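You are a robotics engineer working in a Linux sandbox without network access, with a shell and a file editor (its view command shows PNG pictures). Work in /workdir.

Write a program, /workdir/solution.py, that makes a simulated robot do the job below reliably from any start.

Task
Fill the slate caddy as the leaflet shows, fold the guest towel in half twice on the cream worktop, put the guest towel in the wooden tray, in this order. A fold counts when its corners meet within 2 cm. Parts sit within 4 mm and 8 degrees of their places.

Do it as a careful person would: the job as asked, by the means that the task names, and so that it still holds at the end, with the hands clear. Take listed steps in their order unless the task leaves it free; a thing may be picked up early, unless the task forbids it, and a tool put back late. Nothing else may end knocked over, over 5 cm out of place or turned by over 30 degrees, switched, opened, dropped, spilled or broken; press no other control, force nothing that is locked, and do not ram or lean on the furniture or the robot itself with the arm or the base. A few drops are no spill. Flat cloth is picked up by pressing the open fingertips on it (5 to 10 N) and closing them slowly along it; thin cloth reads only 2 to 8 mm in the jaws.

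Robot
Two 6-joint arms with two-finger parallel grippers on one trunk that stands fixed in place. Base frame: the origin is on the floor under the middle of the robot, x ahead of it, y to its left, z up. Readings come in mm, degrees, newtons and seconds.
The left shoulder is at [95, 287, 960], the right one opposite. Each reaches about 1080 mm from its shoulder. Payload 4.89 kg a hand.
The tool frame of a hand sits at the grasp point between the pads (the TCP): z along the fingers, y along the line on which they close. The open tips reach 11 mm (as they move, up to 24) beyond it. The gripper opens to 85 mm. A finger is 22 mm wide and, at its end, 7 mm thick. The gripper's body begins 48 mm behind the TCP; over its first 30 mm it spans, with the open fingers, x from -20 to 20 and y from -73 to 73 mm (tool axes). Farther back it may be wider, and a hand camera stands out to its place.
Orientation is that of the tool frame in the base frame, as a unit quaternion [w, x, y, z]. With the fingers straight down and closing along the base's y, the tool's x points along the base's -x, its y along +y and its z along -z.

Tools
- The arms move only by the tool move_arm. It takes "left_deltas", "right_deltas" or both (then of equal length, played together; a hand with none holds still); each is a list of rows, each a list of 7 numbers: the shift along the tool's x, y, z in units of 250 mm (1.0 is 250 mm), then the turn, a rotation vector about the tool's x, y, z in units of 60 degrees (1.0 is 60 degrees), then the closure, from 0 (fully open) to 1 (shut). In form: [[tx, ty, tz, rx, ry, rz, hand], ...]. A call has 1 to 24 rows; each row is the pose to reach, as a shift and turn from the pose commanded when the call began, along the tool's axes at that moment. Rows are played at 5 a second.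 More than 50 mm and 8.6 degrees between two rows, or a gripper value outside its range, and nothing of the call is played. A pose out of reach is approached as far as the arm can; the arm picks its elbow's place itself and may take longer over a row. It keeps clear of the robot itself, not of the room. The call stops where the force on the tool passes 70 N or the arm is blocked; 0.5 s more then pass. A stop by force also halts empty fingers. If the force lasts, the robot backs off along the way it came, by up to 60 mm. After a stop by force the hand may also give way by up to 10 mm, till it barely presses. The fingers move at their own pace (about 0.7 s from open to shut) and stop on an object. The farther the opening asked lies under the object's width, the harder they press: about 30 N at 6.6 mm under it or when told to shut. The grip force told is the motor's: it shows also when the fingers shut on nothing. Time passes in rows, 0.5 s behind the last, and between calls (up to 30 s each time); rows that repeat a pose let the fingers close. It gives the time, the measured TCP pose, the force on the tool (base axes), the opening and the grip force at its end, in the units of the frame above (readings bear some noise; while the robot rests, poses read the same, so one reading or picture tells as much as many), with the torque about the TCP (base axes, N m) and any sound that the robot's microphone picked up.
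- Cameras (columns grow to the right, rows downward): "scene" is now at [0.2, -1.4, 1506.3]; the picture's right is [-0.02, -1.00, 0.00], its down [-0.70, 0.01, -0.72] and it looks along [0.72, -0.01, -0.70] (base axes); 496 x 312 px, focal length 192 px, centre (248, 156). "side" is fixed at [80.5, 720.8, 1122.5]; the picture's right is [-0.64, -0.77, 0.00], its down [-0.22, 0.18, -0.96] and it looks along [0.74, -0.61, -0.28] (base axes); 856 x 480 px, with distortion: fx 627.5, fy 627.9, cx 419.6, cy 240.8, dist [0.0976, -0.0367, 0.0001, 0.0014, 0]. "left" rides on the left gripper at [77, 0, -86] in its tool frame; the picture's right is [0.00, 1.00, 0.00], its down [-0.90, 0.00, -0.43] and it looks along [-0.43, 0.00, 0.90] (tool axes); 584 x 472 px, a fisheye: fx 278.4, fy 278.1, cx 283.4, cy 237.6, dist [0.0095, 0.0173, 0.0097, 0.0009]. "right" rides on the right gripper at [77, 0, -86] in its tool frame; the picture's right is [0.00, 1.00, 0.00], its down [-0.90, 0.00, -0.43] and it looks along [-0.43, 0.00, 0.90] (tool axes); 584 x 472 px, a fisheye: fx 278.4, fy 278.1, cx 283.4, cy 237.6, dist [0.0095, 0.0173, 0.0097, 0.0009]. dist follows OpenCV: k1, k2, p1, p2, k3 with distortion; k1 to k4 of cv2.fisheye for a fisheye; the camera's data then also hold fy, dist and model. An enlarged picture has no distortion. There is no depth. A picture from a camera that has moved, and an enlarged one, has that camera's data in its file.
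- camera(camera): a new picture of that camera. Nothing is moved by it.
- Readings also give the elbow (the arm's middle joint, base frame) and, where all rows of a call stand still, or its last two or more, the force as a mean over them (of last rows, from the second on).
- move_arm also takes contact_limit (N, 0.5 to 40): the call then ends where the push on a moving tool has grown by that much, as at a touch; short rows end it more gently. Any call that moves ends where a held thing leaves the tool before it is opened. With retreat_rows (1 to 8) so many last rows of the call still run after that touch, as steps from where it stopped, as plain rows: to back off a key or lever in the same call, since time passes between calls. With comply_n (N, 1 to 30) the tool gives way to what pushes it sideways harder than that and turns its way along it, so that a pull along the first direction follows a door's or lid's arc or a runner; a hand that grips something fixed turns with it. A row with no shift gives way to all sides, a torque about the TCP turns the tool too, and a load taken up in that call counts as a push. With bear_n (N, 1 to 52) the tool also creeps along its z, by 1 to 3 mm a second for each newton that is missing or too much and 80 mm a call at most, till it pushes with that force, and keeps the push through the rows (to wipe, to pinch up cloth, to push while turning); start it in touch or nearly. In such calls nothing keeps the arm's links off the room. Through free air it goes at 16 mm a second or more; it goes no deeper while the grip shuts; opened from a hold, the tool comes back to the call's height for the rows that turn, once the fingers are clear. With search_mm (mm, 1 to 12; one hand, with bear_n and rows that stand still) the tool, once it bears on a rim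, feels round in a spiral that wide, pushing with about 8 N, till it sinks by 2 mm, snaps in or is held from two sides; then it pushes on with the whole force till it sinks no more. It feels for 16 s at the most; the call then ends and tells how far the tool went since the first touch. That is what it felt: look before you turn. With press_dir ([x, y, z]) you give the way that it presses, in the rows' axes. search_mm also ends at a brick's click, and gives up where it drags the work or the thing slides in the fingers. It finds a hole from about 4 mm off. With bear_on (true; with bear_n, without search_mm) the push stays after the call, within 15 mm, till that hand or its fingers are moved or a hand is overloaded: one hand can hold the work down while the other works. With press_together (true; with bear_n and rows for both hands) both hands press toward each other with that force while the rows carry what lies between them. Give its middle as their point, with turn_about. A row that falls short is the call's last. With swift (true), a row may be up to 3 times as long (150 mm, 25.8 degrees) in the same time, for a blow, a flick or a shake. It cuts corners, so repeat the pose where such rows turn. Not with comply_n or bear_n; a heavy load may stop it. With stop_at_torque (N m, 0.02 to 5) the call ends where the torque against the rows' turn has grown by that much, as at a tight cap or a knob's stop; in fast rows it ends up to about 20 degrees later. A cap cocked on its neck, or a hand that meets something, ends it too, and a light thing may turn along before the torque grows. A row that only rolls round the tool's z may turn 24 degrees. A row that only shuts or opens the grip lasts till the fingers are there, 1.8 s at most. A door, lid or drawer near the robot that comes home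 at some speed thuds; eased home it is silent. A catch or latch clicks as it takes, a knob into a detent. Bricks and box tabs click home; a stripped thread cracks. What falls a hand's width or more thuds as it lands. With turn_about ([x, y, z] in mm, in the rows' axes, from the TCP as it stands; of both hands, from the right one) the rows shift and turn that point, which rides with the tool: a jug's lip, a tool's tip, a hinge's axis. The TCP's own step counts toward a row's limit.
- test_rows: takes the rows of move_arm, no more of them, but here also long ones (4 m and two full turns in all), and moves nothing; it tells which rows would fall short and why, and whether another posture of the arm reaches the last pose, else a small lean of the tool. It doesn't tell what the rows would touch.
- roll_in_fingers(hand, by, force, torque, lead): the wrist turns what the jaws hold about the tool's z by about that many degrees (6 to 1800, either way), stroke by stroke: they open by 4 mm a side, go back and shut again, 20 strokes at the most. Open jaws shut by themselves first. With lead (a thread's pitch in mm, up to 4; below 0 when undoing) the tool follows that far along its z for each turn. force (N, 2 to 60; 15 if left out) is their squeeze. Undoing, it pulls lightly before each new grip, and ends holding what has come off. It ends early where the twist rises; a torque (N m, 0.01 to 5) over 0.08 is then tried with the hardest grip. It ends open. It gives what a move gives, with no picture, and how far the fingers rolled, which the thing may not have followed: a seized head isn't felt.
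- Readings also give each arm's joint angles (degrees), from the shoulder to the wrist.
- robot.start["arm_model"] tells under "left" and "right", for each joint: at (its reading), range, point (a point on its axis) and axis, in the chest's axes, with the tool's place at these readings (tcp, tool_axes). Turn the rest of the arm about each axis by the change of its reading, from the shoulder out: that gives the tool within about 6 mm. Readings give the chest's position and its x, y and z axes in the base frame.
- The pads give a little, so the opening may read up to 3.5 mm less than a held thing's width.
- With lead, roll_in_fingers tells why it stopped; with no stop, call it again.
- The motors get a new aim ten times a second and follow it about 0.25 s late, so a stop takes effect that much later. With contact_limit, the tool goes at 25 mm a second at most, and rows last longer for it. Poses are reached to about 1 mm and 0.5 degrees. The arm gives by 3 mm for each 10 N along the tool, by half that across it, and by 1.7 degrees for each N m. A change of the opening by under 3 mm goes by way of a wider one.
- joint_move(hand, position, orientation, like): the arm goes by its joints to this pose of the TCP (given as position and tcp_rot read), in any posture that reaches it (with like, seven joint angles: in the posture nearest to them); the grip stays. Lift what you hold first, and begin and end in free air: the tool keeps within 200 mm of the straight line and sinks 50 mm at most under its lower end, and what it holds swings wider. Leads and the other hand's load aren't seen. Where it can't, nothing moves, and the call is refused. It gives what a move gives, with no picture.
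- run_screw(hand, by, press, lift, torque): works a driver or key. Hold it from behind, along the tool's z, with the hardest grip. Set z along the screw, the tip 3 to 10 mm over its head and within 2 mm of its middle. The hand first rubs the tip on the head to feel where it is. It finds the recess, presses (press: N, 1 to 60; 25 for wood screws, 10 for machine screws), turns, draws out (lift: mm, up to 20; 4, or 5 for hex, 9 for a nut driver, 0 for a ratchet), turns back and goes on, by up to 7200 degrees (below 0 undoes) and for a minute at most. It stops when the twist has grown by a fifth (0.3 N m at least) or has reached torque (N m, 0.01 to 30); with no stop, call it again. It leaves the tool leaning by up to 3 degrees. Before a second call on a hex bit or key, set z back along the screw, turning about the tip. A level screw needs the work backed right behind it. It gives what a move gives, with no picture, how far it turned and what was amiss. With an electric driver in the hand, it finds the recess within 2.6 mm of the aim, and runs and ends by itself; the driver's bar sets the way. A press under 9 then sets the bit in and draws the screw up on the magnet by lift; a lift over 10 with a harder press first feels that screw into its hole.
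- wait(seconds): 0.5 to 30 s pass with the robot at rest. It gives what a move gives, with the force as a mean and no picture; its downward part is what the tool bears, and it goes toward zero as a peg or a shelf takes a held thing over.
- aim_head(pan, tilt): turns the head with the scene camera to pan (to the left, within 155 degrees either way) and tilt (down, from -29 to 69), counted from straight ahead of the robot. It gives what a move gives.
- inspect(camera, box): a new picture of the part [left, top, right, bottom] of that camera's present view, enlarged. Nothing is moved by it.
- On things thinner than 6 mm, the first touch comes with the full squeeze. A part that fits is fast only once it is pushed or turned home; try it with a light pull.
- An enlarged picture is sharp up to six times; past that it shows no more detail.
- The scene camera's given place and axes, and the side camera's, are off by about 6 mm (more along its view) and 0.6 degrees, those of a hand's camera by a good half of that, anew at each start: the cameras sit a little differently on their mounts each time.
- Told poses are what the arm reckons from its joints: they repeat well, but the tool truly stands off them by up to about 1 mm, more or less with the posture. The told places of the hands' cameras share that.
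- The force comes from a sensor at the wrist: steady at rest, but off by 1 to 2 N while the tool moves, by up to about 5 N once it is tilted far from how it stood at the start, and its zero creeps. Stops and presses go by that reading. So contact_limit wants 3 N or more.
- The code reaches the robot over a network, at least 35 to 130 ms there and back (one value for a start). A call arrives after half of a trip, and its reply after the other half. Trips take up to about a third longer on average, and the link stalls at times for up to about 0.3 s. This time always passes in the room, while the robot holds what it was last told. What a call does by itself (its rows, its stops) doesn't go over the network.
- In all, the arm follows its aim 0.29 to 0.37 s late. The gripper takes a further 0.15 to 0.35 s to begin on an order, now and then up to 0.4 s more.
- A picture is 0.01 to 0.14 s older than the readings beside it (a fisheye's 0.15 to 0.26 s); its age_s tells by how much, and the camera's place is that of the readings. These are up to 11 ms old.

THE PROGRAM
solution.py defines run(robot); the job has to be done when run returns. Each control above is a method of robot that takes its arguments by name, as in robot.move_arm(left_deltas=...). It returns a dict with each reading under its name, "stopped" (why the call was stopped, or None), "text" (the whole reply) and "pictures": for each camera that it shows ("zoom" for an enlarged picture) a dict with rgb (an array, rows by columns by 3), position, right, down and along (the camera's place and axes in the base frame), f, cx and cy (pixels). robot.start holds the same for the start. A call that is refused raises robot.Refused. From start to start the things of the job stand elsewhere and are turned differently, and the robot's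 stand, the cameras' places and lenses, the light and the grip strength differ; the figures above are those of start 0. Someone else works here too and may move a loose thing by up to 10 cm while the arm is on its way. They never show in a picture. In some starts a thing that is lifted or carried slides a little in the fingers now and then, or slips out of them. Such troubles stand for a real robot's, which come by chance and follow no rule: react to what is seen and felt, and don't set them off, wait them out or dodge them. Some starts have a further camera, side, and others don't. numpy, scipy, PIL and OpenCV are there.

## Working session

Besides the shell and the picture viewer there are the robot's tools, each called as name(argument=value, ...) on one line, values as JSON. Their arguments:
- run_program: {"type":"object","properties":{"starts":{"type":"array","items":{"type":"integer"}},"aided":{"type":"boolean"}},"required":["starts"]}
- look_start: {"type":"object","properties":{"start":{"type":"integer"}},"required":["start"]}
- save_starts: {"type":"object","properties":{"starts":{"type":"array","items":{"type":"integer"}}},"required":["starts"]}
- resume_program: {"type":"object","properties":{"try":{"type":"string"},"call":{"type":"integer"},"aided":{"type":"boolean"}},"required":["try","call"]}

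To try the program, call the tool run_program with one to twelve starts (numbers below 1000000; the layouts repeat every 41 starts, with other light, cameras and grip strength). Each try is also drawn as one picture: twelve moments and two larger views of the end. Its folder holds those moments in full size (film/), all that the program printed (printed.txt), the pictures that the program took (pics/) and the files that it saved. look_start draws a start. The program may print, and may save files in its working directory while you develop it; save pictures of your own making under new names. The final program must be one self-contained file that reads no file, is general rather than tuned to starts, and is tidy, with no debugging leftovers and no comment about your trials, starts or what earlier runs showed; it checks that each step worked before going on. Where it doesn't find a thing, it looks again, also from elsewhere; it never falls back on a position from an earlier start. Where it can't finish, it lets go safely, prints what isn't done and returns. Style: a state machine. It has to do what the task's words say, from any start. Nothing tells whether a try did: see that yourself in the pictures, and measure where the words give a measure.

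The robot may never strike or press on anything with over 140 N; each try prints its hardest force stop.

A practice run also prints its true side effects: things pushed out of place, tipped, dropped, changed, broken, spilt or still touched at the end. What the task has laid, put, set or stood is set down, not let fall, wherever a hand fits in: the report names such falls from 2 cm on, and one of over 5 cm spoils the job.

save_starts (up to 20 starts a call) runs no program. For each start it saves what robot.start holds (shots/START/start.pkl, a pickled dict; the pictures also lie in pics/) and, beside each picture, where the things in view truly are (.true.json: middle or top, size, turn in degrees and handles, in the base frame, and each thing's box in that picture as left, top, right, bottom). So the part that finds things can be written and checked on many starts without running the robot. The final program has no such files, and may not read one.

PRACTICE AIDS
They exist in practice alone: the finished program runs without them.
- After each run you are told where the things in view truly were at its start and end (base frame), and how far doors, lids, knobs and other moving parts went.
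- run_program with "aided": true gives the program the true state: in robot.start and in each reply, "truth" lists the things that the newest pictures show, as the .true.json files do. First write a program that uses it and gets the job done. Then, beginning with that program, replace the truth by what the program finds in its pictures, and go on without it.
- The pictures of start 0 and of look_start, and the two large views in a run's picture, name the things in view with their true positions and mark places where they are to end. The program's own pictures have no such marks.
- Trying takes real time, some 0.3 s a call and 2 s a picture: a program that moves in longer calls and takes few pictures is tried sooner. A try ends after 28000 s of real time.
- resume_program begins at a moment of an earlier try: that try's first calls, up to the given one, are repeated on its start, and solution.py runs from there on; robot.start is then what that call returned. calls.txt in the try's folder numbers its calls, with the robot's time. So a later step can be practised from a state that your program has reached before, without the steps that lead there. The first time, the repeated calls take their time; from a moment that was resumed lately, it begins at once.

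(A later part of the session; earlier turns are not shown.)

```bash
cd /workdir; cat dev/h_cloth.py dev/h_spread.py
```

```text
# ----------------------------------------------------------------------------
# Seeing the towel
# ----------------------------------------------------------------------------

TOWEL_WIDTH = 272.0
LEVEL = np.eye(3)[:2]


def cloth_pixels(view):
    """The pixels that show the towel; bluish grey counts only beside its full colour."""
    tinted = view.coloured("towel")
    core = tinted & (view.tints[..., :2] @ unit(TINTS["towel"]) > 0.37)
    return grown(tinted & grown(grown(core, -1), 3), 1)


def straight_line(points):
    """The middle and the direction, from first to last, of a line through these points, and their scatter about it."""
    middle = points.mean(axis=0)
    _, spreads, axes = np.linalg.svd(points - middle, full_matrices=False)
    return middle, axes[0] * np.sign(axes[0] @ (points[-1] - points[0])), spreads[1] / np.sqrt(len(points))


def crossing(first, second):
    """Where two lines meet; each is given by a point and a direction."""
    steps = np.linalg.lstsq(np.column_stack([first[1], -second[1]]), second[0] - first[0], rcond=None)[0]
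    return first[0] + steps[0] * first[1]


class Corner:
    """A point of an outline with the two edges that leave it, and how far each runs straight."""

    def __init__(self, p, edges, lengths):
        self.p, self.edges, self.lengths = p, np.array(edges), np.array(lengths)

    @property
    def angle(self):
        return np.degrees(np.arccos(np.clip(self.edges[0] @ self.edges[1], -1, 1)))

    @property
    def inward(self):
        return unit(self.edges.sum(axis=0))


class Outline:
    """The outline of the largest patch of a mask, as it falls on a plane; it has a point for each mm."""

    def __init__(self, view, mask, origin, axes):
        self.eye, self.origin, self.axes = view.origin, np.array(origin, float), np.array(axes)
        contours, _ = cv2.findContours(mask.astype(np.uint8), cv2.RETR_EXTERNAL, cv2.CHAIN_APPROX_NONE)
        pixels = max(contours, key=cv2.contourArea, default=np.zeros((1, 1, 2)))[:, 0].astype(float)
        if len(pixels) < 100:
            raise Trouble("the towel is not in view")
        rays, normal = view.rays(ndimage.gaussian_filter1d(pixels, 1.0, axis=0, mode="wrap")), np.cross(*self.axes)
        depths = np.clip((self.origin - self.eye) @ normal / (rays @ normal), 50, 2000)
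        flat = (self.eye + rays * depths[:, None] - self.origin) @ self.axes.T
        self.area = cv2.contourArea(flat.astype(np.float32), oriented=True)
        flat, self.area = flat[::1 if self.area > 0 else -1], abs(self.area)
        lengths = np.cumsum(np.linalg.norm(flat - np.roll(flat, 1, axis=0), axis=1))
        self.flat = np.column_stack([np.interp(np.arange(lengths[-1]), lengths, values, period=lengths[-1])
                                     for values in flat.T])
        self.points = self.origin + self.flat @ self.axes
        self.clear = view.shows(view.project(self.points), 5.0) & ~hidden(view, self.points, None, ())

    def run(self, index, first, last):
        """The indices from first to last, counted along the outline from this index."""
        return (index + np.arange(first, last, np.sign(last - first))) % len(self.flat)

    def tips(self, scale, widest):
        """The indices at which the outline, taken at this scale, is pointed, with an angle under widest."""
        ahead, behind = (np.roll(self.flat, shift, axis=0) - self.flat for shift in (-scale, scale))
        angles = np.degrees(np.arctan2(behind[:, 1], behind[:, 0]) - np.arctan2(ahead[:, 1], ahead[:, 0])) % 360
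        sharpest = ndimage.minimum_filter1d(angles, 2 * scale + 1, mode="wrap")
        return [index for index in np.flatnonzero((angles == sharpest) & (angles < widest)) if self.clear[index]]

    def tip(self, index, scale):
        """The outline's point at this index with the chords that leave it."""
        ends = self.points[(index + np.array([scale, -scale])) % len(self.flat)]
        return Corner(self.points[index], [unit(end - self.points[index]) for end in ends], (scale, scale))

    def corner(self, index, longest):
        """Where the straight stretches on both sides of a tip meet."""
        lines = []
        for way in (1, -1):
            for length in range(longest, 10, -4):
                run = self.run(index, 3 * way, length * way)
                middle, edge, scatter = straight_line(self.flat[run])
                if scatter < 0.6 and self.clear[run].all():
                    break
            lines.append((middle, edge, length))
        _, edges, lengths = map(np.array, zip(*lines))
        p = crossing(*lines)
        p = p if dist(p, self.flat[index]) < 6 else self.flat[index]
        return Corner(self.origin + p @ self.axes, edges @ self.axes, lengths)

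    def flat_corners(self):
        """The square corners with long straight edges."""
        corners = [self.corner(index, 44) for index in self.tips(20, 125)]
        return [corner for corner in corners if 76 < corner.angle < 108 and corner.lengths.min() > 30]

    def corner_near(self, xy, reach):
        """The square corner that is nearest to this place, or None."""
        corners = [self.corner(index, 44) for index in self.tips(20, 125)]
        return min((corner for corner in corners if dist(corner.p[:2], xy) < reach),
                   key=lambda corner: dist(corner.p[:2], xy), default=None)


def shows_towel(view):
    return (cloth_pixels(view) & view.past_arms(80.0)).sum() > 1500


def lying_outline(view, z):
    return Outline(view, cloth_pixels(view) & view.past_arms(80.0), UP * z, LEVEL)


def is_hem(left, right):
    """Whether a short edge runs straight between these corners and faces the robot."""
    along = unit(left.p - right.p)
    return (abs(dist(left.p, right.p) - TOWEL_WIDTH - 3) < 14 and along[1] > 0.75
            and min((right.edges @ along).max(), (left.edges @ -along).max()) > 0.97
            and min(left.inward[0], right.inward[0]) > 0)


def hanging_outline(view, top, facing=None):
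    """The outline on an upright plane through top, which faces the camera unless another way is given."""
    facing = unit((top - view.origin)[:2]) if facing is None else facing
    mask = cloth_pixels(view)
    labels, _ = ndimage.label(mask)
    pixels = view.project(top + np.mgrid[-40:41:10, -40:41:10, -300:-100:10].reshape(3, -1).T)
    seen = view.sample(pixels[view.shows(pixels)].round(), labels.astype(np.float32)).astype(int)
    return Outline(view, mask & (labels == np.bincount(seen[seen > 0], minlength=1).argmax()), top,
                   [at(across(facing), 0), UP])


class Flap:
    """A corner that stands out from the hanging towel: its place p and the direction of its lower edge."""

    def __init__(self, eyes, corners):
        rays = [unit(corner.p - eye) for eye, corner in zip(eyes, corners)]
        steps = np.linalg.lstsq(np.column_stack([rays[0], -rays[1]]), eyes[1] - eyes[0], rcond=None)[0]
        ends = [eye + step * ray for eye, step, ray in zip(eyes, steps, rays)]
        self.p, self.doubt = np.mean(ends, axis=0), dist(*ends)
        lower = [min(corner.edges, key=lambda edge: edge[2]) for corner in corners]
        edge = np.cross(*(np.cross(ray, edge) for ray, edge in zip(rays, lower)))
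        self.edge = unit(edge * (edge @ lower[0]))

    def fits_under(self, top, deepest):
        """Whether it hangs far enough under top for the hands to draw the cloth taut, and no deeper than this."""
        depth, aside = top[2] - self.p[2], dist(top[:2], self.p[:2])
        return self.doubt < 10 and 185 < depth < deepest and aside < 150 and self.edge[2] > -0.68


def side_corners(outline, top):
    """The sharp corners at the sides of the hanging towel, about as far below its top as its short edge is long."""
    corners = []
    for index in outline.tips(12, 135):
        corner = outline.corner(index, 28)
        low, high = np.argsort(corner.edges[:, 2])
        if (120 < top[2] - corner.p[2] < 330 and corner.angle < 122 and corner.edges[high, 2] > 0.6
                and -0.8 < corner.edges[low, 2] < 0.4 and corner.lengths[low] > 12):
            corners.append(corner)
    return corners


# ----------------------------------------------------------------------------
# States: picking the towel up and taking its next corner in the air
# ----------------------------------------------------------------------------

HANG_Z = 1255.0
WATCH_WAYS, WATCH_HEIGHTS = (10.0, 42.0, 74.0, 105.0), (HANG_Z - 90, HANG_Z - 220)
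ONE_LAYER_PINCHED, TWO_LAYERS = 7.7, 7.0
OTHER = {"left": "right", "right": "left"}


class Hanging(Filling):
    """One hand lets the towel hang from a corner, and the other takes the next corner along the short edge."""

    holder, flap = "right", None
    tried_spots, misses, hangs = (), 0, 0

    @property
    def front(self):
        return self.worktop.front

    @property
    def free_strip(self):
        """The right and the left bound of the bare worktop between the tray and the caddy."""
        corners = np.array([(-0.5, -0.5, 0), (-0.5, 0.5, 0), (0.5, -0.5, 0), (0.5, 0.5, 0)])
        return (self.tray.world(corners * self.tray.size)[:, 1].max(),
                self.caddy.world(corners * self.caddy.size)[:, 1].min())

    @property
    def fold_y(self):
        right, left = self.free_strip
        return min(right + TOWEL_WIDTH / 2 + 45, (right + left) / 2)

    def has_cloth(self, *hands):
        return all(self.arms.aim[hand].gap == 0 and self.arms.width(hand) > 1.2 for hand in hands)

    def move(self, goals, **options):
        stopped = self.arms.move(goals, **options)
        if stopped:
            raise Trouble(stopped)

    def set_gap(self, gap, *hands):
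        self.arms.move({hand: self.arms.aim[hand].but(gap=gap) for hand in hands})

    def release(self, *hands):
        """Opens the hands and parks them; if the arms are close, they first step apart."""
        aim = self.arms.aim
        self.set_gap(46, *hands)
        if clearance(aim["left"], aim["right"]) < 30:
            steps = {hand: aim[hand].moved([0, -60 * INWARD[hand], 0]).lifted(max(aim[hand].p[2], 860)) for hand in hands}
            self.move({hand: within_reach(hand, step) for hand, step in steps.items()}, step=25)
        self.park(*hands)

    def pinch(self, hand, pose, press, rows, drift=0.0):
        """Presses the open fingers on the cloth under the pose and shuts them along it; a drift keeps one in place."""
        arms = self.arms
        arms.move({hand: pose.lifted(TABLE_Z + 8)}, contact_limit=4)
        arms.move({hand: arms.aim[hand].moved(drift).but(gap=0)}, rows=rows, bear_n=press,
                  press_dir=(arms.aim[hand].R.T @ -UP).tolist())
        S.st('pinch') #dev

    def pinch_pose(self, spot, closing):
        """The nearer hand, and its pose over this spot of cloth with the fingers closing along this way."""
        hand = "right" if dist(spot, ARM_BASE["right"][:2]) < 50 + dist(spot, ARM_BASE["left"][:2]) else "left"
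        pose = Pose(at(spot, TABLE_Z + 10), unwound(hand, spot, bearing(closing) - 90, 180), gap=50)
        return hand, within_reach(hand, pose).lifted(805)

    def tip_pose(self, tip):
        return self.pinch_pose((tip.p + 14 * tip.inward)[:2], across(tip.inward))

    def is_free(self, pose):
        points = hand_points(pose.lifted(TABLE_Z + 24))
        return pose.p[0] > self.front + 10 and all(thing.room(points).min() > 3 for thing in self.things())

    def pinch_up(self, hand, pose, thickest=FULL_OPENING):
        """Pinches the cloth under the pose and lifts it a little. Returns whether it is held, and no thicker than this."""
        now = self.arms.aim[hand]
        nearest = pose.but(yaw=now.yaw + wrap(pose.yaw - now.yaw, 180))
        pose = nearest if abs(nearest.yaw - outward(hand, pose.p)) < 125 else pose
        self.move({hand: [pose.lifted(850), pose]})
        self.pinch(hand, pose, 7, 3)
        if self.arms.width(hand) < thickest:
            self.arms.move({hand: self.arms.aim[hand].moved(UP * 40)}, step=20)
        note('lifted w',self.arms.width(hand)) #dev
        if not self.has_cloth(hand) or self.arms.width(hand) > thickest:
            self.arms.move({hand: self.arms.aim[hand].moved(UP * 10)})
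            self.set_gap(pose.gap, hand)
            return False
        self.take_up(hand)
        return True

    def take_up(self, hand):
        """Notes that this hand has begun to lift the towel."""
        self.holder, self.folds, self.stowed, self.tried_spots, self.misses = hand, 0, False, (), 0

    def was_tried(self, spot):
        return any(dist(spot[:2], other[:2]) < 30 for other in self.tried_spots)

    def pick_towel(self):
        """Pinches the towel at a sharp, free tip that is far from its bulk and in easy reach.

        Every third time it takes another tip, since the same tip tends to give the same drape again.
        """
        view = self.overlook()
        outline = lying_outline(view, TABLE_Z + 10)
        S.keep('heap',view); S.tw('heap') #dev
        tips = [outline.tip(index, 30) for index in outline.tips(30, 135)]
        tips = [tip for tip in tips if self.is_free(self.tip_pose(tip)[1]) and not self.was_tried(tip.p)]
        if not tips:
            return self.pull_towel_out
        bulk = outline.points.mean(axis=0)
        tips.sort(key=lambda tip: max(tip.angle, 85) + dist(tip.p, ARM_BASE["right"]) / 4 - dist(tip.p, bulk))
        tip = tips[1] if self.hangs % 3 == 2 and len(tips) > 1 and not self.tried_spots else tips[0]
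        hand, pose = self.tip_pose(tip)
        self.travel({hand: within_reach(hand, pose.lifted(880))})
        view = self.eyes.hand(hand)
        outline = lying_outline(view, TABLE_Z + 10)
        S.keep('heap close',view) #dev
        close = min((outline.tip(index, 30) for index in outline.tips(30, 150)),
                    key=lambda other: dist(other.p, tip.p), default=None)
        note('tip',tip.p,tip.angle,close and (close.p,close.angle),'nearest true',min(dist(c[:2],(close or tip).p[:2]) for c in S.own())) #dev
        self.tried_spots += (tip.p,)
        if close is None or dist(close.p, tip.p) > 35 or self.tip_pose(close)[0] != hand:
            return self.pick_towel
        pose = self.tip_pose(close)[1]
        return self.raise_towel if self.is_free(pose) and self.pinch_up(hand, pose, ONE_LAYER_PINCHED) else self.pick_towel

    def pull_towel_out(self):
        """Seeks a towel that is out of sight, badly folded or has no free corner, and takes it by its middle."""
        self.folds = 0
        view = next(filter(shows_towel, chain([self.overlook()], self.hand_views())), None)
        if view is None:
            raise Trouble("the towel is nowhere to be seen")
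        self.park()
        flat = lying_outline(view, TABLE_Z + 15).flat.astype(np.float32)
        S.keep('heap',view); S.tw('to pull out') #dev
        (x0, y0), (x1, y1) = flat.min(axis=0), flat.max(axis=0)
        spots = sorted(np.mgrid[max(x0, self.front + 25):x1:12, y0:y1:12].reshape(2, -1).T,
< truncated lines 304-332 >
.../ steps) for k in range(1, steps)]
        way = [step.but(p=at(axis + 200 * unit(step.p[:2] - axis), step.p[2])) for step in way]
        self.move({free: way + [pose]}, **options)

    def watch_corners(self, way, z):
        """Looks level at the hanging towel. Returns the camera's place and the side corners, once they are at rest."""
        free, top = OTHER[self.holder], self.arms.aim[self.holder].p
        ahead = heading(way * INWARD[free])
        self.go_round(Pose(at(top[:2] - 190 * ahead, z), way * INWARD[free], 68 * ahead), hold=2)
        before = []
        for _ in range(4):
            view = self.eyes.hand(free)
            corners = side_corners(hanging_outline(view, top), top)
            S.keep('hang',view); S.nb(self,view,corners,way) #dev
            if not corners or any(dist(a.p, b.p) < 4 for a in corners for b in before):
                break
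            before = corners
            self.arms.wait(0.5)
        return view.origin, corners

    def sight_flap(self, first_way, deepest):
        """Goes round the towel till views from two heights show the corner next to the held one, and returns it."""
        top = self.arms.aim[self.holder].p
        for way in sorted(WATCH_WAYS, key=lambda way: abs(way - first_way)):
            first, second = sorted(WATCH_HEIGHTS, key=lambda z: abs(z - self.arms.aim[OTHER[self.holder]].p[2]))
            eye, corners = self.watch_corners(way, first)
            if corners:
                other_eye, others = self.watch_corners(way, second)
                flaps = [Flap((eye, other_eye), (a, b)) for a in corners for b in others]
                for f in flaps: note('   flap',f.p-top,'d',dist(f.p,top),'doubt',f.doubt,'dir',bearing(f.edge),'slope',np.degrees(np.arcsin(f.edge[2])),'err',S.near(f.p)) #dev
                flaps = [flap for flap in flaps if flap.fits_under(top, deepest)]
                if flaps:
                    return max(flaps, key=lambda flap: flap.p[2])
        return None

    def flap_pose(self, flap):
        """The free hand's pose with its fingers round the flap, or None if the flap is turned too far from it."""
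        free, direction = OTHER[self.holder], bearing(flap.edge)
        gap = np.interp(dist(flap.p[:2], self.arms.aim[self.holder].p[:2]), (50, 70), (32, 46))
        for way in sorted(np.arange(0, 106, 5) * INWARD[free], key=lambda way: abs(wrap(way - direction))):
            pose = Pose(flap.p + 12 * UP, way, 66 * heading(way), gap)
            pose = pose.backed(-2).moved(10 * pose.R[:, 1] * (pose.R[:, 1] @ flap.edge))
            poses = {free: pose.backed(100), self.holder: self.arms.aim[self.holder]}
            if abs(wrap(way - direction)) < 30 and reachable(free, pose) and clearance(**poses) > 15:
                return pose
        return None

    def turn_towel(self, turns):
        """Turns the hanging towel gently by the first of these angles that the wrist allows, and returns that angle."""
        hand, now = self.holder, self.arms.aim[self.holder]
        angle = next(angle for angle in (*turns, 0.0) if reachable(hand, now.but(yaw=now.yaw + angle), spare=0.0))
        shares = (1 - np.cos(np.linspace(0, np.pi, min(int(abs(angle) / 4.5) + 4, 25))[1:])) / 2
        self.arms.play({hand: [now.but(yaw=now.yaw + share * angle) for share in shares]})
        return angle

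    def seek_flap(self):
        """Turns the towel till the next corner stands out toward the free hand."""
        side, way, blanks = INWARD[OTHER[self.holder]], WATCH_WAYS[0], 0
        for _ in range(6):
            if blanks == 3 or not self.has_cloth(self.holder):
                break
            self.flap = self.sight_flap(way, 320 if blanks else 268)
            if self.flap is None:
                blanks += 1
                self.turn_towel((65.0, -150.0))
                way = side * self.arms.aim[OTHER[self.holder]].yaw
            elif self.flap_pose(self.flap):
                return self.take_flap
            else:
                direction = bearing(self.flap.edge)
                turns = [side * aim - direction + lap for aim in (25, 90) for lap in (-360, 0, 360)]
                way = (side * (direction + self.turn_towel(sorted(turns, key=abs))) + 110) % 180 - 20
        return self.drop_towel

    def take_flap(self):
        """Closes the free hand on the flap, and makes sure that it holds no more than that."""
        free, pose = OTHER[self.holder], self.flap_pose(self.flap)
        self.go_round(pose.backed(90))
        self.move({free: pose}, step=30)
        self.set_gap(0, free)
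        S.snap(); note('TAKE way',pose.yaw,'w',self.arms.width(free),'corner in tool',S.near(self.arms.aim[free].p,self.arms.aim[free].R)) #dev
        if not self.has_cloth(free) or self.arms.width(free) > TWO_LAYERS:
            self.move({free: [pose, pose.backed(100)]}, step=30)
            self.misses += 1
            if self.misses > 1:
                return self.drop_towel
            self.turn_towel((150.0, -150.0))
            return self.seek_flap
        self.holder = free
        return self.untwist_towel

    def drop_towel(self):
        """Draws the hanging towel in over the worktop's edge, so that its lowest corner trails flat, and lays it down."""
        arms = self.arms
        holding = [hand for hand in (self.holder, OTHER[self.holder]) if self.has_cloth(hand)][:1]
        self.release(*(hand for hand in HANDS if hand not in holding))
        for hand in holding:
            self.holder, (right, left) = hand, self.free_strip
            first, last = (right + 130, left - 120) if hand == "right" else (left - 140, right + 110)

            def pose(x, y, z):
                return within_reach(hand, Pose([self.front + x, y, z], outward(hand, (self.front + x, y)), gap=0))

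            lifted = within_reach(hand, arms.aim[hand].lifted(max(arms.aim[hand].p[2], 1000)))
            self.move({hand: [lifted, pose(-70, first, HANG_Z)]}, step=30, hold=6)
            top = arms.aim[hand].p
            view = self.eyes.zoom(top - 250 * UP, 900)
            length = np.clip(top[2] - hanging_outline(view, top).points[:, 2].min(), 260, 490)
            note('drop length',length,'true',top[2]-S.own()[:,2].min()); S.keep('drop',view) #dev
            height, pull = TABLE_Z + length - 125, 110 + 0.27 * length
            self.move({hand: [pose(-70, first, height), pose(pull, first, height),
                              pose(pull + 5, last, (height + 770) / 2), pose(180, last, 790)]}, step=25)
            self.set_gap(60, hand)
        self.folds = self.misses = 0
        return self.examine_towel


# ----------------------------------------------------------------------------
# States: laying the towel flat and taking it up by a short edge
# ----------------------------------------------------------------------------

SPREAD_Z = 1190.0
HEM_OVERHANG = 22.0


class Spreading(Hanging):
    """Corners are slid over the worktop's front edge, where the fingers can clamp them without rolling them."""

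    hem = None

    def spread_pose(self, hand, p, twist=90.0):
        """The pose at which the hand holds its corner with the towel hanging across the robot's view."""
        middle = outward(hand, p)
        return within_reach(hand, Pose(p, np.clip(twist * INWARD[hand], middle - 162, middle + 162), gap=0))

    def abreast(self, span, x=60.0, z=SPREAD_Z, twist=90.0):
        """Both hands' poses so far apart, x beyond the worktop's edge; the twist is that of the older grip."""
        return {hand: self.spread_pose(hand, [self.front + x, self.fold_y - span / 2 * INWARD[hand], z],
                                       90.0 if hand == self.holder else twist) for hand in HANDS}

    @property
    def span(self):
        return dist(self.arms.aim["left"].p, self.arms.aim["right"].p)

    def draw_taut(self, slack, twist=90.0):
        """Draws the held edge taut from this span on. Returns the towel's widths, from the top down."""
        self.move(self.abreast(slack, twist=twist), step=25, hold=3)
        for hand, span in zip(HANDS, (slack + 45, 370)):
            if self.arms.move({hand: self.abreast(span, twist=twist)[hand]}, contact_limit=3):
                break
        S.st('stretched %.0f'%self.span) #dev
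        if not self.has_cloth(*HANDS):
            raise Trouble("the towel slipped from the fingers")
        self.move(self.abreast(self.span - 6, twist=twist), step=15, hold=5)
        top = np.array([self.front + 60, self.fold_y, SPREAD_Z])
        view = self.eyes.zoom(top - 150 * UP, 720)
        S.keep('spread',view); S.tw('spread'); note('true ears',[S.near(self.arms.aim[h].p,self.arms.aim[h].R) for h in HANDS]) #dev
        points = hanging_outline(view, top, heading(0)).points
        levels = [points[abs(SPREAD_Z - depth - points[:, 2]) < 8, 1] for depth in range(45, 350, 50)]
        note('widths',twist,[np.ptp(l) if len(l) else 0 for l in levels]) #dev
        return np.array([np.ptp(level) if len(level) else 0.0 for level in levels])

    def untwist_towel(self):
        """Finds the twist of the older grip at which the towel hangs widest, and lays it down so."""
        widths = {}
        for twist in (90.0, 180.0, -90.0, -180.0):
            widths[twist] = self.draw_taut(175, twist)[2:].mean()
            if widths[twist] > 248:
                break
            self.move(self.abreast(165, twist=twist), step=25)
        else:
            twist = max(widths, key=widths.get)
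            self.draw_taut(175, twist)
        return self.lay_flat(twist)

    def lay_flat(self, twist=90.0):
        """Draws the towel in over the worktop's edge with both hands and lets it go."""
        span = self.span
        self.move(self.abreast(span, -35, SPREAD_Z, twist), step=15, hold=5)
        way = [self.abreast(span, x, z, twist) for x, z in ((-35, 1060), (80, 1060), (265, 985), (305, 800))]
        self.move({hand: [poses[hand] for poses in way] for hand in HANDS}, step=22, hold=1)
        self.set_gap(50, *HANDS)
        self.misses = 0
        return self.examine_towel

    def see_front(self, y):
        """The outline of the towel near the worktop's front edge."""
        view = self.eyes.zoom(np.array([self.front + 90, y, TABLE_Z]), 620)
        S.keep('lying',view); S.tw('lying') #dev
        return lying_outline(view, TABLE_Z + 3)

    def examine_towel(self):
        """Goes on from as far as the towel has been folded or laid out."""
        view = self.overlook()
        if not shows_towel(view):
            return self.pull_towel_out
        if self.folds:
            return self.check_fold
        corners = self.see_front(lying_outline(view, TABLE_Z).flat[:, 1].mean()).flat_corners()
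        note('flat corners',[(c.p[:2],c.angle,bearing(c.inward),S.near(c.p)) for c in corners]) #dev
        for pair in permutations(corners, 2):
            if is_hem(*pair) and self.misses < 3:
                self.hem = {hand: corner.p[:2] for hand, corner in zip(HANDS, pair)}
                return self.slide_hem
        return self.pick_towel

    def slide(self, middle, away, goal, inset):
        """Presses open fingers on the cloth so far in from an edge's middle, and slides that to the goal, square."""
        spot = middle + inset * away
        hand = min(HANDS, key=lambda hand: dist(spot, ARM_BASE[hand][:2]))
        pose = within_reach(hand, Pose(at(spot, 795), bearing(away)))
        self.travel({hand: pose})
        self.arms.move({hand: pose.lifted(TABLE_Z + 5)}, contact_limit=5)
        now, shift = self.arms.aim[hand], goal + (inset, 0) - spot
        self.move({hand: now.moved(at(shift + 4 * unit(shift), 0)).but(yaw=0)}, step=12, rows=3, hold=1, bear_n=6,
                  press_dir=(now.R.T @ -UP).tolist())
        S.st('slid') #dev
        self.move({hand: self.arms.aim[hand].moved(UP * 40)}, step=20)

    def overhang(self, seen):
        """How far a corner is beyond the worktop's edge; as it droops, it seems farther out than it is."""
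        beyond = self.front - seen[0]
        return min(beyond, 0.8 * beyond)

    def slide_hem(self):
        """Slides the short edge over the worktop's edge, and checks that both corners overhang enough."""
        left, right = (np.array([self.front - self.overhang(p), p[1]]) for p in self.hem.values())
        self.slide((left + right) / 2, across(unit(right - left)), np.array([self.front - HEM_OVERHANG, self.fold_y]), 80)
        self.misses += 1
        self.park()
        outline = self.see_front(self.fold_y)
        corners = [outline.corner_near((self.front - 25, self.fold_y - TOWEL_WIDTH / 2 * INWARD[hand]), 40)
                   for hand in HANDS]
        note('hem',[c and (c.p[:2],c.angle,self.overhang(c.p),S.near(c.p)) for c in corners]) #dev
        if None in corners or abs(dist(*(corner.p for corner in corners)) - TOWEL_WIDTH) > 14 or self.misses > 3:
            return self.examine_towel
        self.hem = {hand: corner.p[:2] for hand, corner in zip(HANDS, corners)}
        return self.clamp_hem if all(17 < self.overhang(p) < 30 for p in self.hem.values()) else self.slide_hem

    def reach_in(self, poses):
        """Brings open fingers from the front round what overhangs the worktop's edge."""
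        before = {hand: within_reach(hand, pose.moved([-40, 0, 0])) for hand, pose in poses.items()}
        self.move({hand: [within_reach(hand, pose.lifted(880)), pose] for hand, pose in before.items()})
        if self.arms.move(poses, contact_limit=8):
            note('clamp touched',[self.arms.aim[h].p-p.p for h,p in poses.items()]) #dev
            self.move({hand: self.arms.aim[hand].moved([-3, 0, 0]) for hand in poses})

    def clamp_hem(self):
        """The lower fingers lift the drooping corners and stay there while the upper ones come down on them."""
        aim = self.arms.aim
        self.travel({hand: READY[hand].but(gap=56) for hand in HANDS})
        self.reach_in({hand: Pose([self.front - max(3, self.overhang(p) - 18), p[1] + 14 * INWARD[hand], TABLE_Z + 12],
                                  90 * INWARD[hand], (55, 0), 56) for hand, p in self.hem.items()})
        self.move({hand: [aim[hand].moved(UP * 24), aim[hand].moved([-20, 0, 4]).but(gap=0)] for hand in HANDS},
                  rows=4, hold=4)
        S.snap(); S.st('clamp'); note('clamped',[S.near(aim[h].p,aim[h].R) for h in HANDS]) #dev
        if not self.has_cloth(*HANDS):
            return self.put_towel_down
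        self.take_up("left")
        way = (((0, 0, 30), 52), ((50, 0, 120), 25), ((110, 0, 240), 0))
        self.move({hand: [within_reach(hand, aim[hand].moved(shift).but(lean=(lean, 0))) for shift, lean in way]
                   for hand in HANDS}, step=25)
        return self.stretch_towel

    def stretch_towel(self):
        """Checks that the towel hangs flat from its short edge."""
        widths = self.draw_taut(220)
        if self.span < 225 or np.abs(widths - TOWEL_WIDTH).max() > 16:
            return self.lay_flat
        return self.lay_towel
```

View /workdir/runs/067_start117/film.png

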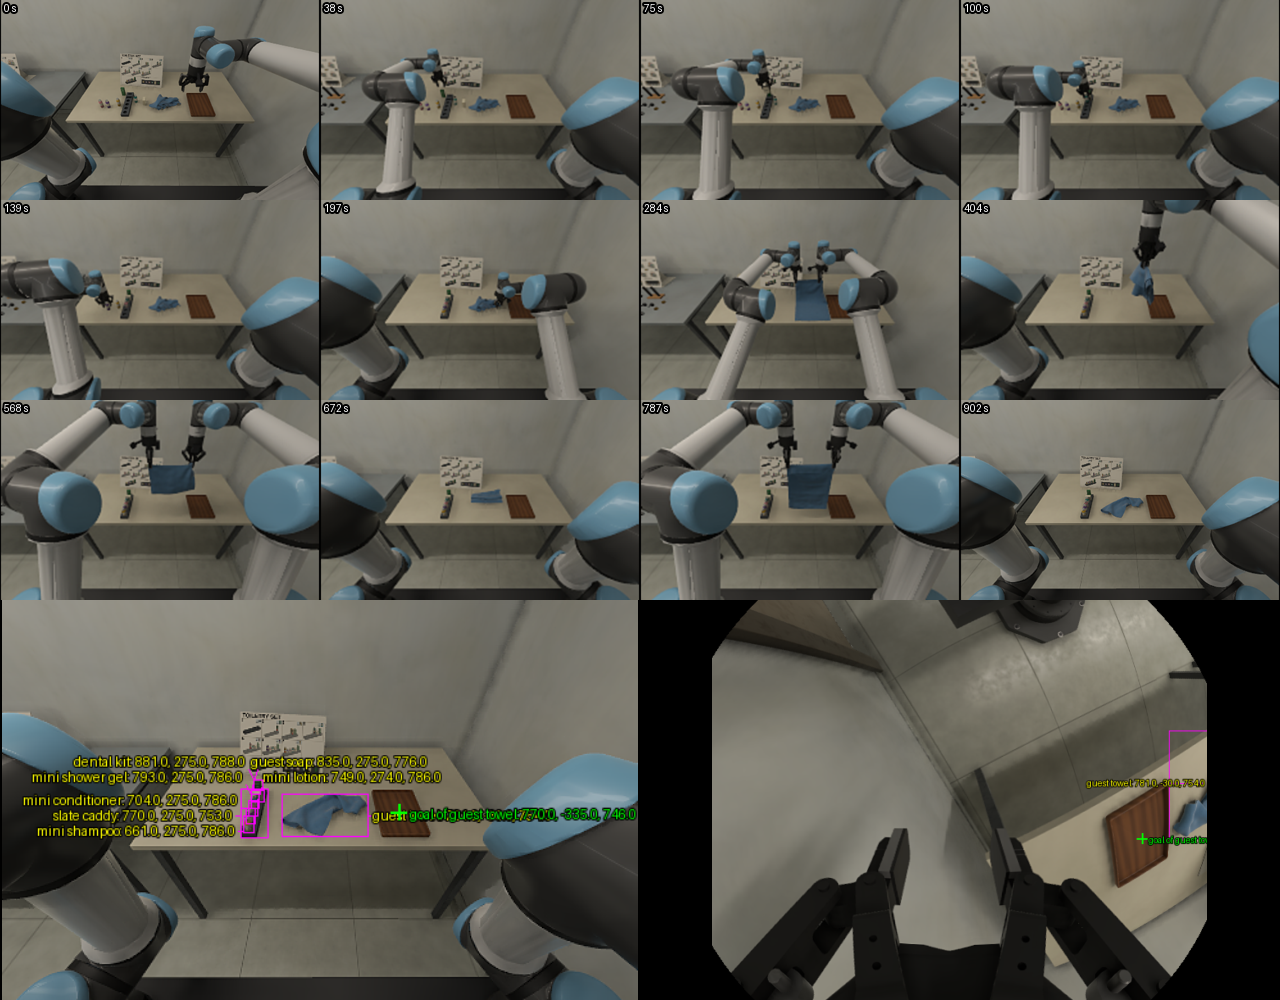

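```bash
cd /workdir; cat dev/i_fold.py; sed -n 138,172p dev/h_spread.py
```

```text
# ----------------------------------------------------------------------------
# States: folding the towel and putting it in the tray
# ----------------------------------------------------------------------------

HALF_LENGTH, HALF_WIDTH = 200.0, 140.0
OVERHANG = 23.0
FAR_RELEASE = ((0, 0, 0), (0, 22, 20), (0, 42, 60), (0, 42, 140))


class Sheet:
    """The folded towel as the head sees it: the four straight edges of its outline, and where they meet."""

    def __init__(self, view, height):
        low, high = (lying_outline(view, TABLE_Z + z).flat for z in (2, height))
        away = heading(wrap(cv2.minAreaRect(low.astype(np.float32))[2], 90))
        edges = {}
        for name, out in (("near", -away), ("far", away), ("left", across(away)), ("right", -across(away))):
            flat = high if name == "far" else low
            depth, along = flat @ out, flat @ across(out)
            points = flat[(depth > depth.mean()) & (np.abs(along - (along.max() + along.min()) / 2) < 0.36 * np.ptp(along))]
            edges[name] = straight_line(points)
        self.corners = {hand: crossing(edges["near"], edges[hand]) for hand in HANDS}
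        self.far_corners = {hand: crossing(edges["far"], edges[hand]) for hand in HANDS}
        self.near = np.mean(list(self.corners.values()), axis=0)
        self.along = unit(self.corners["left"] - self.corners["right"])
        self.away = -across(self.along)
        self.widths = np.array([dist(*corners.values()) for corners in (self.corners, self.far_corners)])
        self.lengths = np.array([dist(self.corners[hand], self.far_corners[hand]) for hand in HANDS])
        self.roughness = max(scatter for _, _, scatter in edges.values())

    @property
    def skew(self):
        return bearing(self.away)


class Folding(Spreading):
    """The towel is folded with its corners over the worktop's front edge, where level fingers can clamp them."""

    sheet = None

    def see_towel(self):
        """Finds the lying towel, wherever it is, and returns a closer view of it."""
        view = self.eyes.zoom(lying_outline(self.overlook(), TABLE_Z).points.mean(axis=0), 480)
        S.keep('sheet%d'%self.folds,view); S.tw('sheet') #dev
        return view

    def sweep(self, *places, **options):
        """Moves both hands with the towel between them; a place holds an x and y for each hand, and a height."""
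        self.move({hand: [self.spread_pose(hand, at(xy[hand], z)) for xy, z in places] for hand in HANDS}, **options)
        if not self.has_cloth(*HANDS):
            raise Trouble("the towel slipped from the fingers")

    def in_line(self, x):
        return {hand: (self.front + x, self.arms.aim[hand].p[1]) for hand in HANDS}

    def lay_towel(self):
        """Draws the towel's lower half out on the worktop and finds its two corners."""
        self.sweep((self.in_line(10), SPREAD_Z), step=12, hold=5)
        self.sweep(*[(self.in_line(x), z) for x, z in ((20, 1160), (100, 1135), (160, 1100), (265, 985))], step=22, hold=3)
        view = self.eyes.zoom(np.array([self.front + 60, self.fold_y, TABLE_Z]), 480)
        S.keep('laid',view); S.tw('laid') #dev
        outline = lying_outline(view, TABLE_Z + 2)
        corners = {hand: outline.corner_near(self.in_line(35)[hand], 60) for hand in HANDS}
        note('hems',[c and (c.p,c.angle) for c in corners.values()]) #dev
        if None in corners.values() or abs(dist(*(corner.p for corner in corners.values())) - TOWEL_WIDTH) > 14:
            return self.stretch_towel
        self.hem = {hand: corner.p[:2] for hand, corner in corners.items()}
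        return self.fold_lengthwise

    def fold_lengthwise(self):
        """Brings the held corners back onto the lying ones. Let go, a corner falls over by what the fingers held.

        The upper layer is turned a little to the left, since the inner layer of the second fold comes out longer.
        """
        shift = np.mean([self.hem[hand][1] - self.arms.aim[hand].p[1] for hand in HANDS]) + 6
        ends = {hand: np.array([self.hem[hand][0] + 31 - 2.5 * INWARD[hand], self.arms.aim[hand].p[1] + shift])
                for hand in HANDS}
        self.sweep(*[({hand: end + (x, 0) for hand, end in ends.items()}, z)
                     for x, z in ((195, 960), (105, 890), (35, 820), (0, 783))], step=22, hold=2)
        S.snap(); S.tw('held down') #dev
        self.set_gap(40, *HANDS)
        self.move({hand: self.arms.aim[hand].moved([-20, 0, 45]) for hand in HANDS}, step=15)
        self.folds = 1
        return self.check_fold

    def is_neat(self, sheet):
        """Whether the outline is that of the towel folded so many times; corners that are apart make it larger or askew."""
        width = TOWEL_WIDTH + 5 if self.folds == 1 else HALF_WIDTH
        return (max(abs(sheet.widths - width)) < 18 and -25 < min(sheet.lengths) - HALF_LENGTH
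                and max(sheet.lengths) - HALF_LENGTH < 18 and sheet.roughness < 6)

    def misplacement(self, sheet):
        """How far the towel's near left corner is from its place before the worktop's edge."""
        return np.array([self.front - OVERHANG, self.fold_y + TOWEL_WIDTH / 2]) - sheet.corners["left"]

    def check_fold(self):
        self.sheet = sheet = Sheet(self.see_towel(), 15 * self.folds)
        note('sheet',list(sheet.corners.values()),list(sheet.far_corners.values()),'w',sheet.widths,'l',sheet.lengths,'skew',sheet.skew,'rough',sheet.roughness) #dev
        if not self.is_neat(sheet):
            return self.pull_towel_out
        x, y = self.misplacement(sheet)
        if self.folds == 1 and -3 < x < 10 and abs(y) < 20 and abs(sheet.skew) < 1.5:
            return self.fold_across
        if self.folds == 2 and -6 < x < 16 and abs(y) < 40 and abs(sheet.skew) < 10:
            return self.stow_towel
        return self.slide_towel

    def slide_towel(self):
        """Slides the folded towel square to the worktop's edge, with its corners over it."""
        sheet = self.sheet
        self.slide(sheet.near, sheet.away, sheet.corners["left"] + self.misplacement(sheet) - (0, sheet.widths[0] / 2), 100)
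        return self.check_fold

    def fold_ways(self, near, far, bow):
        """The arcs on which the two hands take the right edge over onto the left one.

        The far hand bows by so many degrees as it comes down, so that the edge that it holds lies over.
        """
        sheet, (left, right) = self.sheet, map(self.sheet.corners.get, HANDS)
        starts = np.array([self.front - 28, right[1] + 14]), right + 183 * sheet.away + 33 * sheet.along
        ends = starts[0] + left - right + (8, -18), left + 174 * sheet.away - (63 - bow / 2) * sheet.along
        ways = {near: [], far: []}
        for angle in (0, 20, 45, 70, 90, 110, 135, 160, 180):
            (cos, sin), share = heading(angle), angle / 180
            clamp, pinch = (start + (end - start) * (1 - cos) / 2 for start, end in zip(starts, ends))
            lean = (0, 7 * (1 - share) - bow * max(0.0, -cos))
            level = Pose(at(clamp, TABLE_Z + 3 + 100 * sin + 23 * share), angle - 90, (86, 0), 0)
            ways[near].append(within_reach(near, level, spare=0.0))
            ways[far].append(within_reach(far, Pose(at(pinch, TABLE_Z + 35 + 80 * sin + 14 * share), 0, lean, 0)))
        return ways

    def fold_merit(self, near, far, bow):
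        """Rates a way to make the second fold by the room for the arms, how level the clamp stays, and the bow."""
        ways = self.fold_ways(near, far, bow)
        last = [within_reach(far, ways[far][-1].moved(shift).but(gap=26)) for shift in FAR_RELEASE]
        pairs = [{near: a, far: b} for a, b in zip(ways[near] + ways[near][-1:] * len(last), ways[far] + last)]
        rooms = [clearance(*map(pair.get, HANDS)) for pair in pairs] + [room_for(far, pose, self.things()) for pose in last]
        return min(8.0, *rooms) + (ways[near][0].slant + ways[near][-1].slant / 2) + bow / 12

    def fold_across(self):
        """One hand clamps the two right corners, the other pinches the first fold's end, and both turn the half over."""
        arms = self.arms
        near, far, bow = max(((*hands, bow) for hands in (HANDS, HANDS[::-1]) for bow in (36, 24, 12, 0)),
                             key=lambda choice: self.fold_merit(*choice))
        ways = self.fold_ways(near, far, bow)
        note('near',near,'bow',bow,self.fold_merit(near,far,bow)-140,ways[near][-1].slant) #dev
        drift = at(18 * self.sheet.along, 0)
        pinch = ways[far][0].but(gap=44).moved(-drift)
        self.travel({far: pinch.lifted(790), near: READY[near].but(gap=44)})
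        if not self.clamp_layers(near, ways[near][0].but(gap=44)):
            return self.check_fold
        self.pinch(far, pinch, 10, 5, drift)
        if not self.has_cloth(*HANDS):
            return self.put_towel_down
        for legs in (slice(1, 5), slice(5, None)):
            self.move({hand: way[legs] for hand, way in ways.items()}, step=20, hold=2)
        S.st('down'); S.keep('down',self.eyes.zoom(np.array([self.front + 80, self.fold_y, TABLE_Z]), 480)); S.tw('down') #dev
        self.folds = 2
        self.set_gap(26, far)
        self.move({far: [within_reach(far, arms.aim[far].moved(shift)) for shift in FAR_RELEASE[1:]]}, step=25)
        self.park(far)
        self.move({near: arms.aim[near].moved(UP * 6).but(gap=22)}, rows=2)
        return self.draw_towel_in

    def draw_towel_in(self):
        """Finishes the folding by sliding the towel wholly onto the worktop, where it lies flat to be checked."""
        sheet = Sheet(self.see_towel(), 15 * self.folds)
        if self.is_neat(sheet):
            self.slide(sheet.near, sheet.away, np.array([self.front + 22, sheet.near[1]]), 100)
        return self.check_fold

    def clamp_layers(self, hand, pose):
        """Clamps the overhanging corners of the folded towel. Returns whether the fingers hold them all."""
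        self.reach_in({hand: pose})
        self.set_gap(0, hand)
        S.snap(); S.st('clamp'); note('clamped',S.near(self.arms.aim[hand].p,self.arms.aim[hand].R)) #dev
        if self.arms.width(hand) > 3.2 * self.folds:
            return True
        self.set_gap(pose.gap, hand)
        return False

    def over_tray(self, x, y, z, slant=78.0, roll=0.0):
        """The right hand's pose so far along and across the tray, with the towel that it holds in line with the tray."""
        angle = wrap(bearing(self.tray.R[:, 0]), 180)
        p = self.tray.p[:2] + x * heading(angle) + y * across(heading(angle))
        return within_reach("right", Pose(at(p, z), 90 + angle + roll, slant * heading(angle), 0), spare=0.0)

    def stow_towel(self):
        """Clamps the four corners and lifts the towel with level fingers, so that its layers do not shift."""
        if track([self.eyes.zoom(self.tray.p, 700)], self.tray, self.things()) < LIKELY:
            self.look_around(self.tray)
            self.park()
        pose = Pose([self.front - 28, self.sheet.corners["left"][1] - 20, TABLE_Z + 10], 90, (86, 0), 60)
        self.travel({"right": READY["right"].but(gap=pose.gap)})
        if not self.clamp_layers("right", pose):
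            return self.check_fold
        pose = pose.but(lean=(78, 0), gap=0)
        self.move({"right": [pose.moved(shift) for shift in ((5, 0, 40), (45, 0, 120), (130, 0, 190), (170, 0, 235))]},
                  step=20)
        return self.carry_towel

    def carry_towel(self):
        """Takes the towel over the tray, and makes sure that the tray is still there."""
        start = self.arms.aim["right"]
        track([self.eyes.zoom(self.tray.p, 700)], self.tray, self.things())
        self.move({"right": self.over_tray(100, 5, 985)}, step=25, hold=4)
        view, before = self.eyes.zoom(self.tray.p, 700), self.tray.p
        track([view], self.tray, self.things())
        note('tray',dist(before,self.tray.p),S.err(self.tray),self.arms.width('right')); S.keep('over',view) #dev
        if not self.has_cloth("right"):
            return self.put_towel_down
        if dist(before, self.tray.p) > 10:
            self.move({"right": start}, step=25)
            return self.carry_towel
        return self.lay_in_tray

    def lay_in_tray(self):
        """Lays the towel down from its far end on, and tips the fingers so that the corners come right down."""
        way = ((85, 5, 945), (45, 16, 910), (-40, 36, 850), (-90, 44, 810), (-98, 48, 795, 66, 6), (-95, 53, 782, 47, 16))
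        self.move({"right": [self.over_tray(*place) for place in way]}, step=15, hold=2)
        S.st('in'); S.keep('in',self.eyes.zoom(self.tray.p, 480)); S.tw('in') #dev
        self.set_gap(26, "right")
        return self.check_tray

    def check_tray(self):
        """Checks that the towel has kept its folded size and that the tray's rim shows all round it."""
        view = self.see_towel()
        outline = lying_outline(view, TABLE_Z + 20)
        width, length = sorted(cv2.minAreaRect(outline.flat.astype(np.float32))[1])
        wood = patches(grown(view.coloured("tray"), -1), join=20) or [np.zeros((1, 2))]
        rim = cv2.convexHull(wood[0].astype(np.float32))
        inside = np.mean([cv2.pointPolygonTest(rim, pixel, True) > -6 for pixel in view.project(outline.points).tolist()])
        note('in tray',width,length,inside) #dev
        self.stowed = inside > 0.85 and abs(width - HALF_WIDTH) < 28 and -20 < length - HALF_LENGTH < 50
        return self.check_caddy if self.stowed else self.pull_towel_out

    def put_towel_down(self):
        """Frees the hands: a towel that hangs is laid out, and one that lies is let go."""
        if any(self.has_cloth(hand) and self.arms.aim[hand].p[2] > 880 for hand in HANDS):
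            return self.drop_towel
        self.release(*HANDS)
        return self.examine_towel
        (x0, y0), (x1, y1) = flat.min(axis=0), flat.max(axis=0)
        spots = sorted(np.mgrid[max(x0, self.front + 25):x1:12, y0:y1:12].reshape(2, -1).T,
                       key=lambda spot: -cv2.pointPolygonTest(flat, spot.tolist(), True))
        for spot in spots[:60]:
            hand, pose = self.pinch_pose(spot, heading(90))
            in_tray = np.all(np.abs(self.tray.own(pose.p)[:2]) < self.tray.size[:2] / 2 - 45)
            if (in_tray or self.is_free(pose)) and not self.was_tried(spot):
                self.tried_spots += (spot,)
                self.travel({hand: within_reach(hand, pose.lifted(880))})
                return self.drop_towel if self.pinch_up(hand, pose) else self.pull_towel_out
        self.tried_spots = ()
        raise Trouble("the towel cannot be pinched where it lies")

    def hanging_pose(self, hand, yaw):
        right, left = self.free_strip
        p = np.array([self.front + 75, min(left - 90, 20 if hand == "left" else max(right + 60, -150)), HANG_Z])
        return within_reach(hand, Pose(p, outward(hand, p), gap=0)).but(yaw=yaw)

    def raise_towel(self):
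        hand, now = self.holder, self.arms.aim[self.holder]
        top = self.hanging_pose(hand, now.yaw)
        self.move({hand: [within_reach(hand, now.toward(top, 0.5).lifted(1030)), top]}, step=35)
        self.hangs += 1
        return self.seek_flap

    def go_round(self, pose, **options):
        """Takes the free hand to the pose on an arc round the hanging towel."""
        free, axis = OTHER[self.holder], self.arms.aim[self.holder].p[:2]
        now = self.arms.aim[free]
        steps = int(abs(pose.yaw - now.yaw) / 36) + 1
        way = [now.toward(pose, k / steps) for k in range(1, steps)]
        way = [step.but(p=at(axis + 200 * unit(step.p[:2] - axis), step.p[2])) for step in way]
        self.move({free: way + [pose]}, **options)

    def watch_corners(self, way, z):
```

```bash
cd /workdir; awk '$2>160 {printf "%s:%s:%s ", $1,int($2),substr($4,1,1)}' runs/067_start117/calls.txt | fold -w 200; echo; ls runs/067_start117/pics/*.png | sed 's/.*\///; s/.png//' | tr '\n' ' ' | cut -c700-
```

```text
112:162:m 113:164:m 114:164:c 115:166:m 116:168:m 117:168:c 118:170:m 119:170:c 120:172:m 121:175:m 122:176:m 123:178:m 124:179:m 125:179:c 126:184:m 127:184:i 128:184:i 129:184:i 130:186:m 131:186:i 
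132:186:i 133:186:i 134:186:i 135:188:m 136:188:i 137:188:i 138:188:i 139:193:m 140:193:c 141:194:m 142:197:m 143:213:m 144:214:m 145:217:m 146:223:m 147:224:m 148:224:c 149:226:m 150:227:c 151:229:m 
152:229:c 153:232:m 154:232:c 155:233:w 156:233:c 157:235:m 158:235:c 159:236:w 160:236:c 161:238:m 162:239:m 163:241:m 164:244:m 165:246:m 166:249:m 167:251:m 168:251:i 169:252:m 170:256:m 171:257:m 
172:259:m 173:261:m 174:261:i 175:262:m 176:267:m 177:271:m 178:273:m 179:275:m 180:275:i 181:278:m 182:284:m 183:286:m 184:288:m 185:294:m 186:295:m 187:295:i 188:295:i 189:296:i 190:296:i 191:301:m 
192:303:m 193:306:m 194:307:m 195:312:m 196:312:i 197:317:m 198:321:m 199:323:m 200:326:m 201:330:m 202:333:m 203:334:m 204:336:m 205:338:m 206:338:i 207:341:m 208:346:m 209:346:i 210:350:m 211:352:m 
212:353:m 213:359:m 214:360:m 215:360:i 216:360:i 217:360:i 218:360:i 219:365:m 220:368:m 221:370:m 222:371:m 223:377:m 224:377:i 225:377:i 226:377:i 227:377:i 228:379:m 229:379:i 230:379:i 231:379:i 
232:381:m 233:386:m 234:387:m 235:390:m 236:394:m 237:395:m 238:396:m 239:398:m 240:404:m 241:404:i 242:410:m 243:413:m 244:415:m 245:421:m 246:422:m 247:422:i 248:422:i 249:422:i 250:423:i 251:425:m 
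252:425:i 253:425:i 254:425:i 255:430:m 256:431:c 257:432:m 258:435:m 259:447:m 260:448:m 261:451:m 262:457:m 263:458:m 264:458:c 265:459:w 266:459:c 267:461:m 268:461:c 269:462:w 270:462:c 271:465:m 
272:465:c 273:466:w 274:466:c 275:468:m 276:468:c 277:469:w 278:469:c 279:473:m 280:475:m 281:475:c 282:478:m 283:478:c 284:479:w 285:479:c 286:481:m 287:481:c 288:484:m 289:484:c 290:486:m 291:486:c 
292:492:m 293:493:m 294:493:c 295:494:w 296:494:c 297:496:m 298:496:c 299:497:w 300:497:c 301:501:m 302:502:m 303:504:m 304:508:m 305:510:m 306:513:m 307:515:m 308:515:i 309:516:m 310:520:m 311:522:m 
312:525:m 313:527:m 314:527:i 315:528:m 316:534:m 317:538:m 318:539:m 319:541:m 320:543:m 321:543:i 322:544:m 323:546:m 324:548:m 325:550:m 326:550:i 327:551:m 328:556:m 329:562:m 330:563:m 331:566:m 
332:568:m 333:568:i 334:571:m 335:577:m 336:579:m 337:580:m 338:586:m 339:589:m 340:589:i 341:589:i 342:589:i 343:589:i 344:595:m 345:597:m 346:602:m 347:604:m 348:609:m 349:609:i 350:614:m 351:617:m 
352:618:m 353:619:m 354:625:m 355:625:i 356:629:m 357:634:m 358:636:m 359:640:m 360:643:m 361:646:m 362:648:m 363:650:m 364:652:m 365:652:i 366:655:m 367:661:m 368:664:m 369:665:m 370:671:m 371:673:m 
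372:673:i 373:673:i 374:673:i 375:673:i 376:679:m 377:680:m 378:682:m 379:687:m 380:688:m 381:694:m 382:694:i 383:699:m 384:701:m 385:703:m 386:704:m 387:710:m 388:710:i 389:714:m 390:719:m 391:721:m 
392:724:m 393:728:m 394:730:m 395:732:m 396:734:m 397:736:m 398:736:i 399:739:m 400:744:m 401:744:i 402:747:m 403:749:m 404:751:m 405:753:m 406:753:i 407:756:m 408:761:m 409:761:i 410:765:m 411:766:m 
412:768:m 413:770:m 414:770:i 415:773:m 416:778:m 417:778:i 418:782:m 419:783:m 420:785:m 421:787:m 422:787:i 423:790:m 424:795:m 425:795:i 426:799:m 427:800:m 428:802:m 429:804:m 430:804:i 431:807:m 
432:812:m 433:812:i 434:816:m 435:817:m 436:819:m 437:821:m 438:821:i 439:824:m 440:829:m 441:829:i 442:833:m 443:834:m 444:836:m 445:838:m 446:838:i 447:841:m 448:846:m 449:846:i 450:850:m 451:851:m 
452:853:m 453:855:m 454:855:i 455:858:m 456:863:m 457:863:i 458:867:m 459:868:m 460:870:m 461:872:m 462:872:i 463:875:m 464:879:m 465:883:m 466:883:i 467:889:m 468:893:m 469:894:m 470:900:m 471:902:m 
m 245_zoom 252_zoom 253_zoom 254_zoom 255_zoom 261_zoom 262_zoom 263_zoom 264_zoom 267_zoom 268_zoom 269_zoom 280_zoom 286_zoom 287_zoom 288_zoom 289_zoom 291_zoom 292_zoom 293_zoom 296_right 305_left 307_left 309_left 311_left 313_left 315_left 317_left 319_left 322_left 324_left 326_left 329_left 331_left 333_left 336_left 338_left 340_left 342_left 351_zoom 357_zoom 365_zoom 370_zoom 378_zoom 385_zoom 386_zoom 387_zoom 388_zoom 395_zoom 401_zoom 412_zoom 420_zoom 421_zoom 422_zoom 423_zoom 430_zoom 437_zoom 447_zoom 450_zoom 456_zoom 459_zoom 464_zoom 467_zoom 473_zoom 476_zoom 481_zoom 484_zoom 489_zoom 493_zoom 498_zoom 501_zoom 506_zoom 509_zoom 514_zoom 519_zoom 
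```

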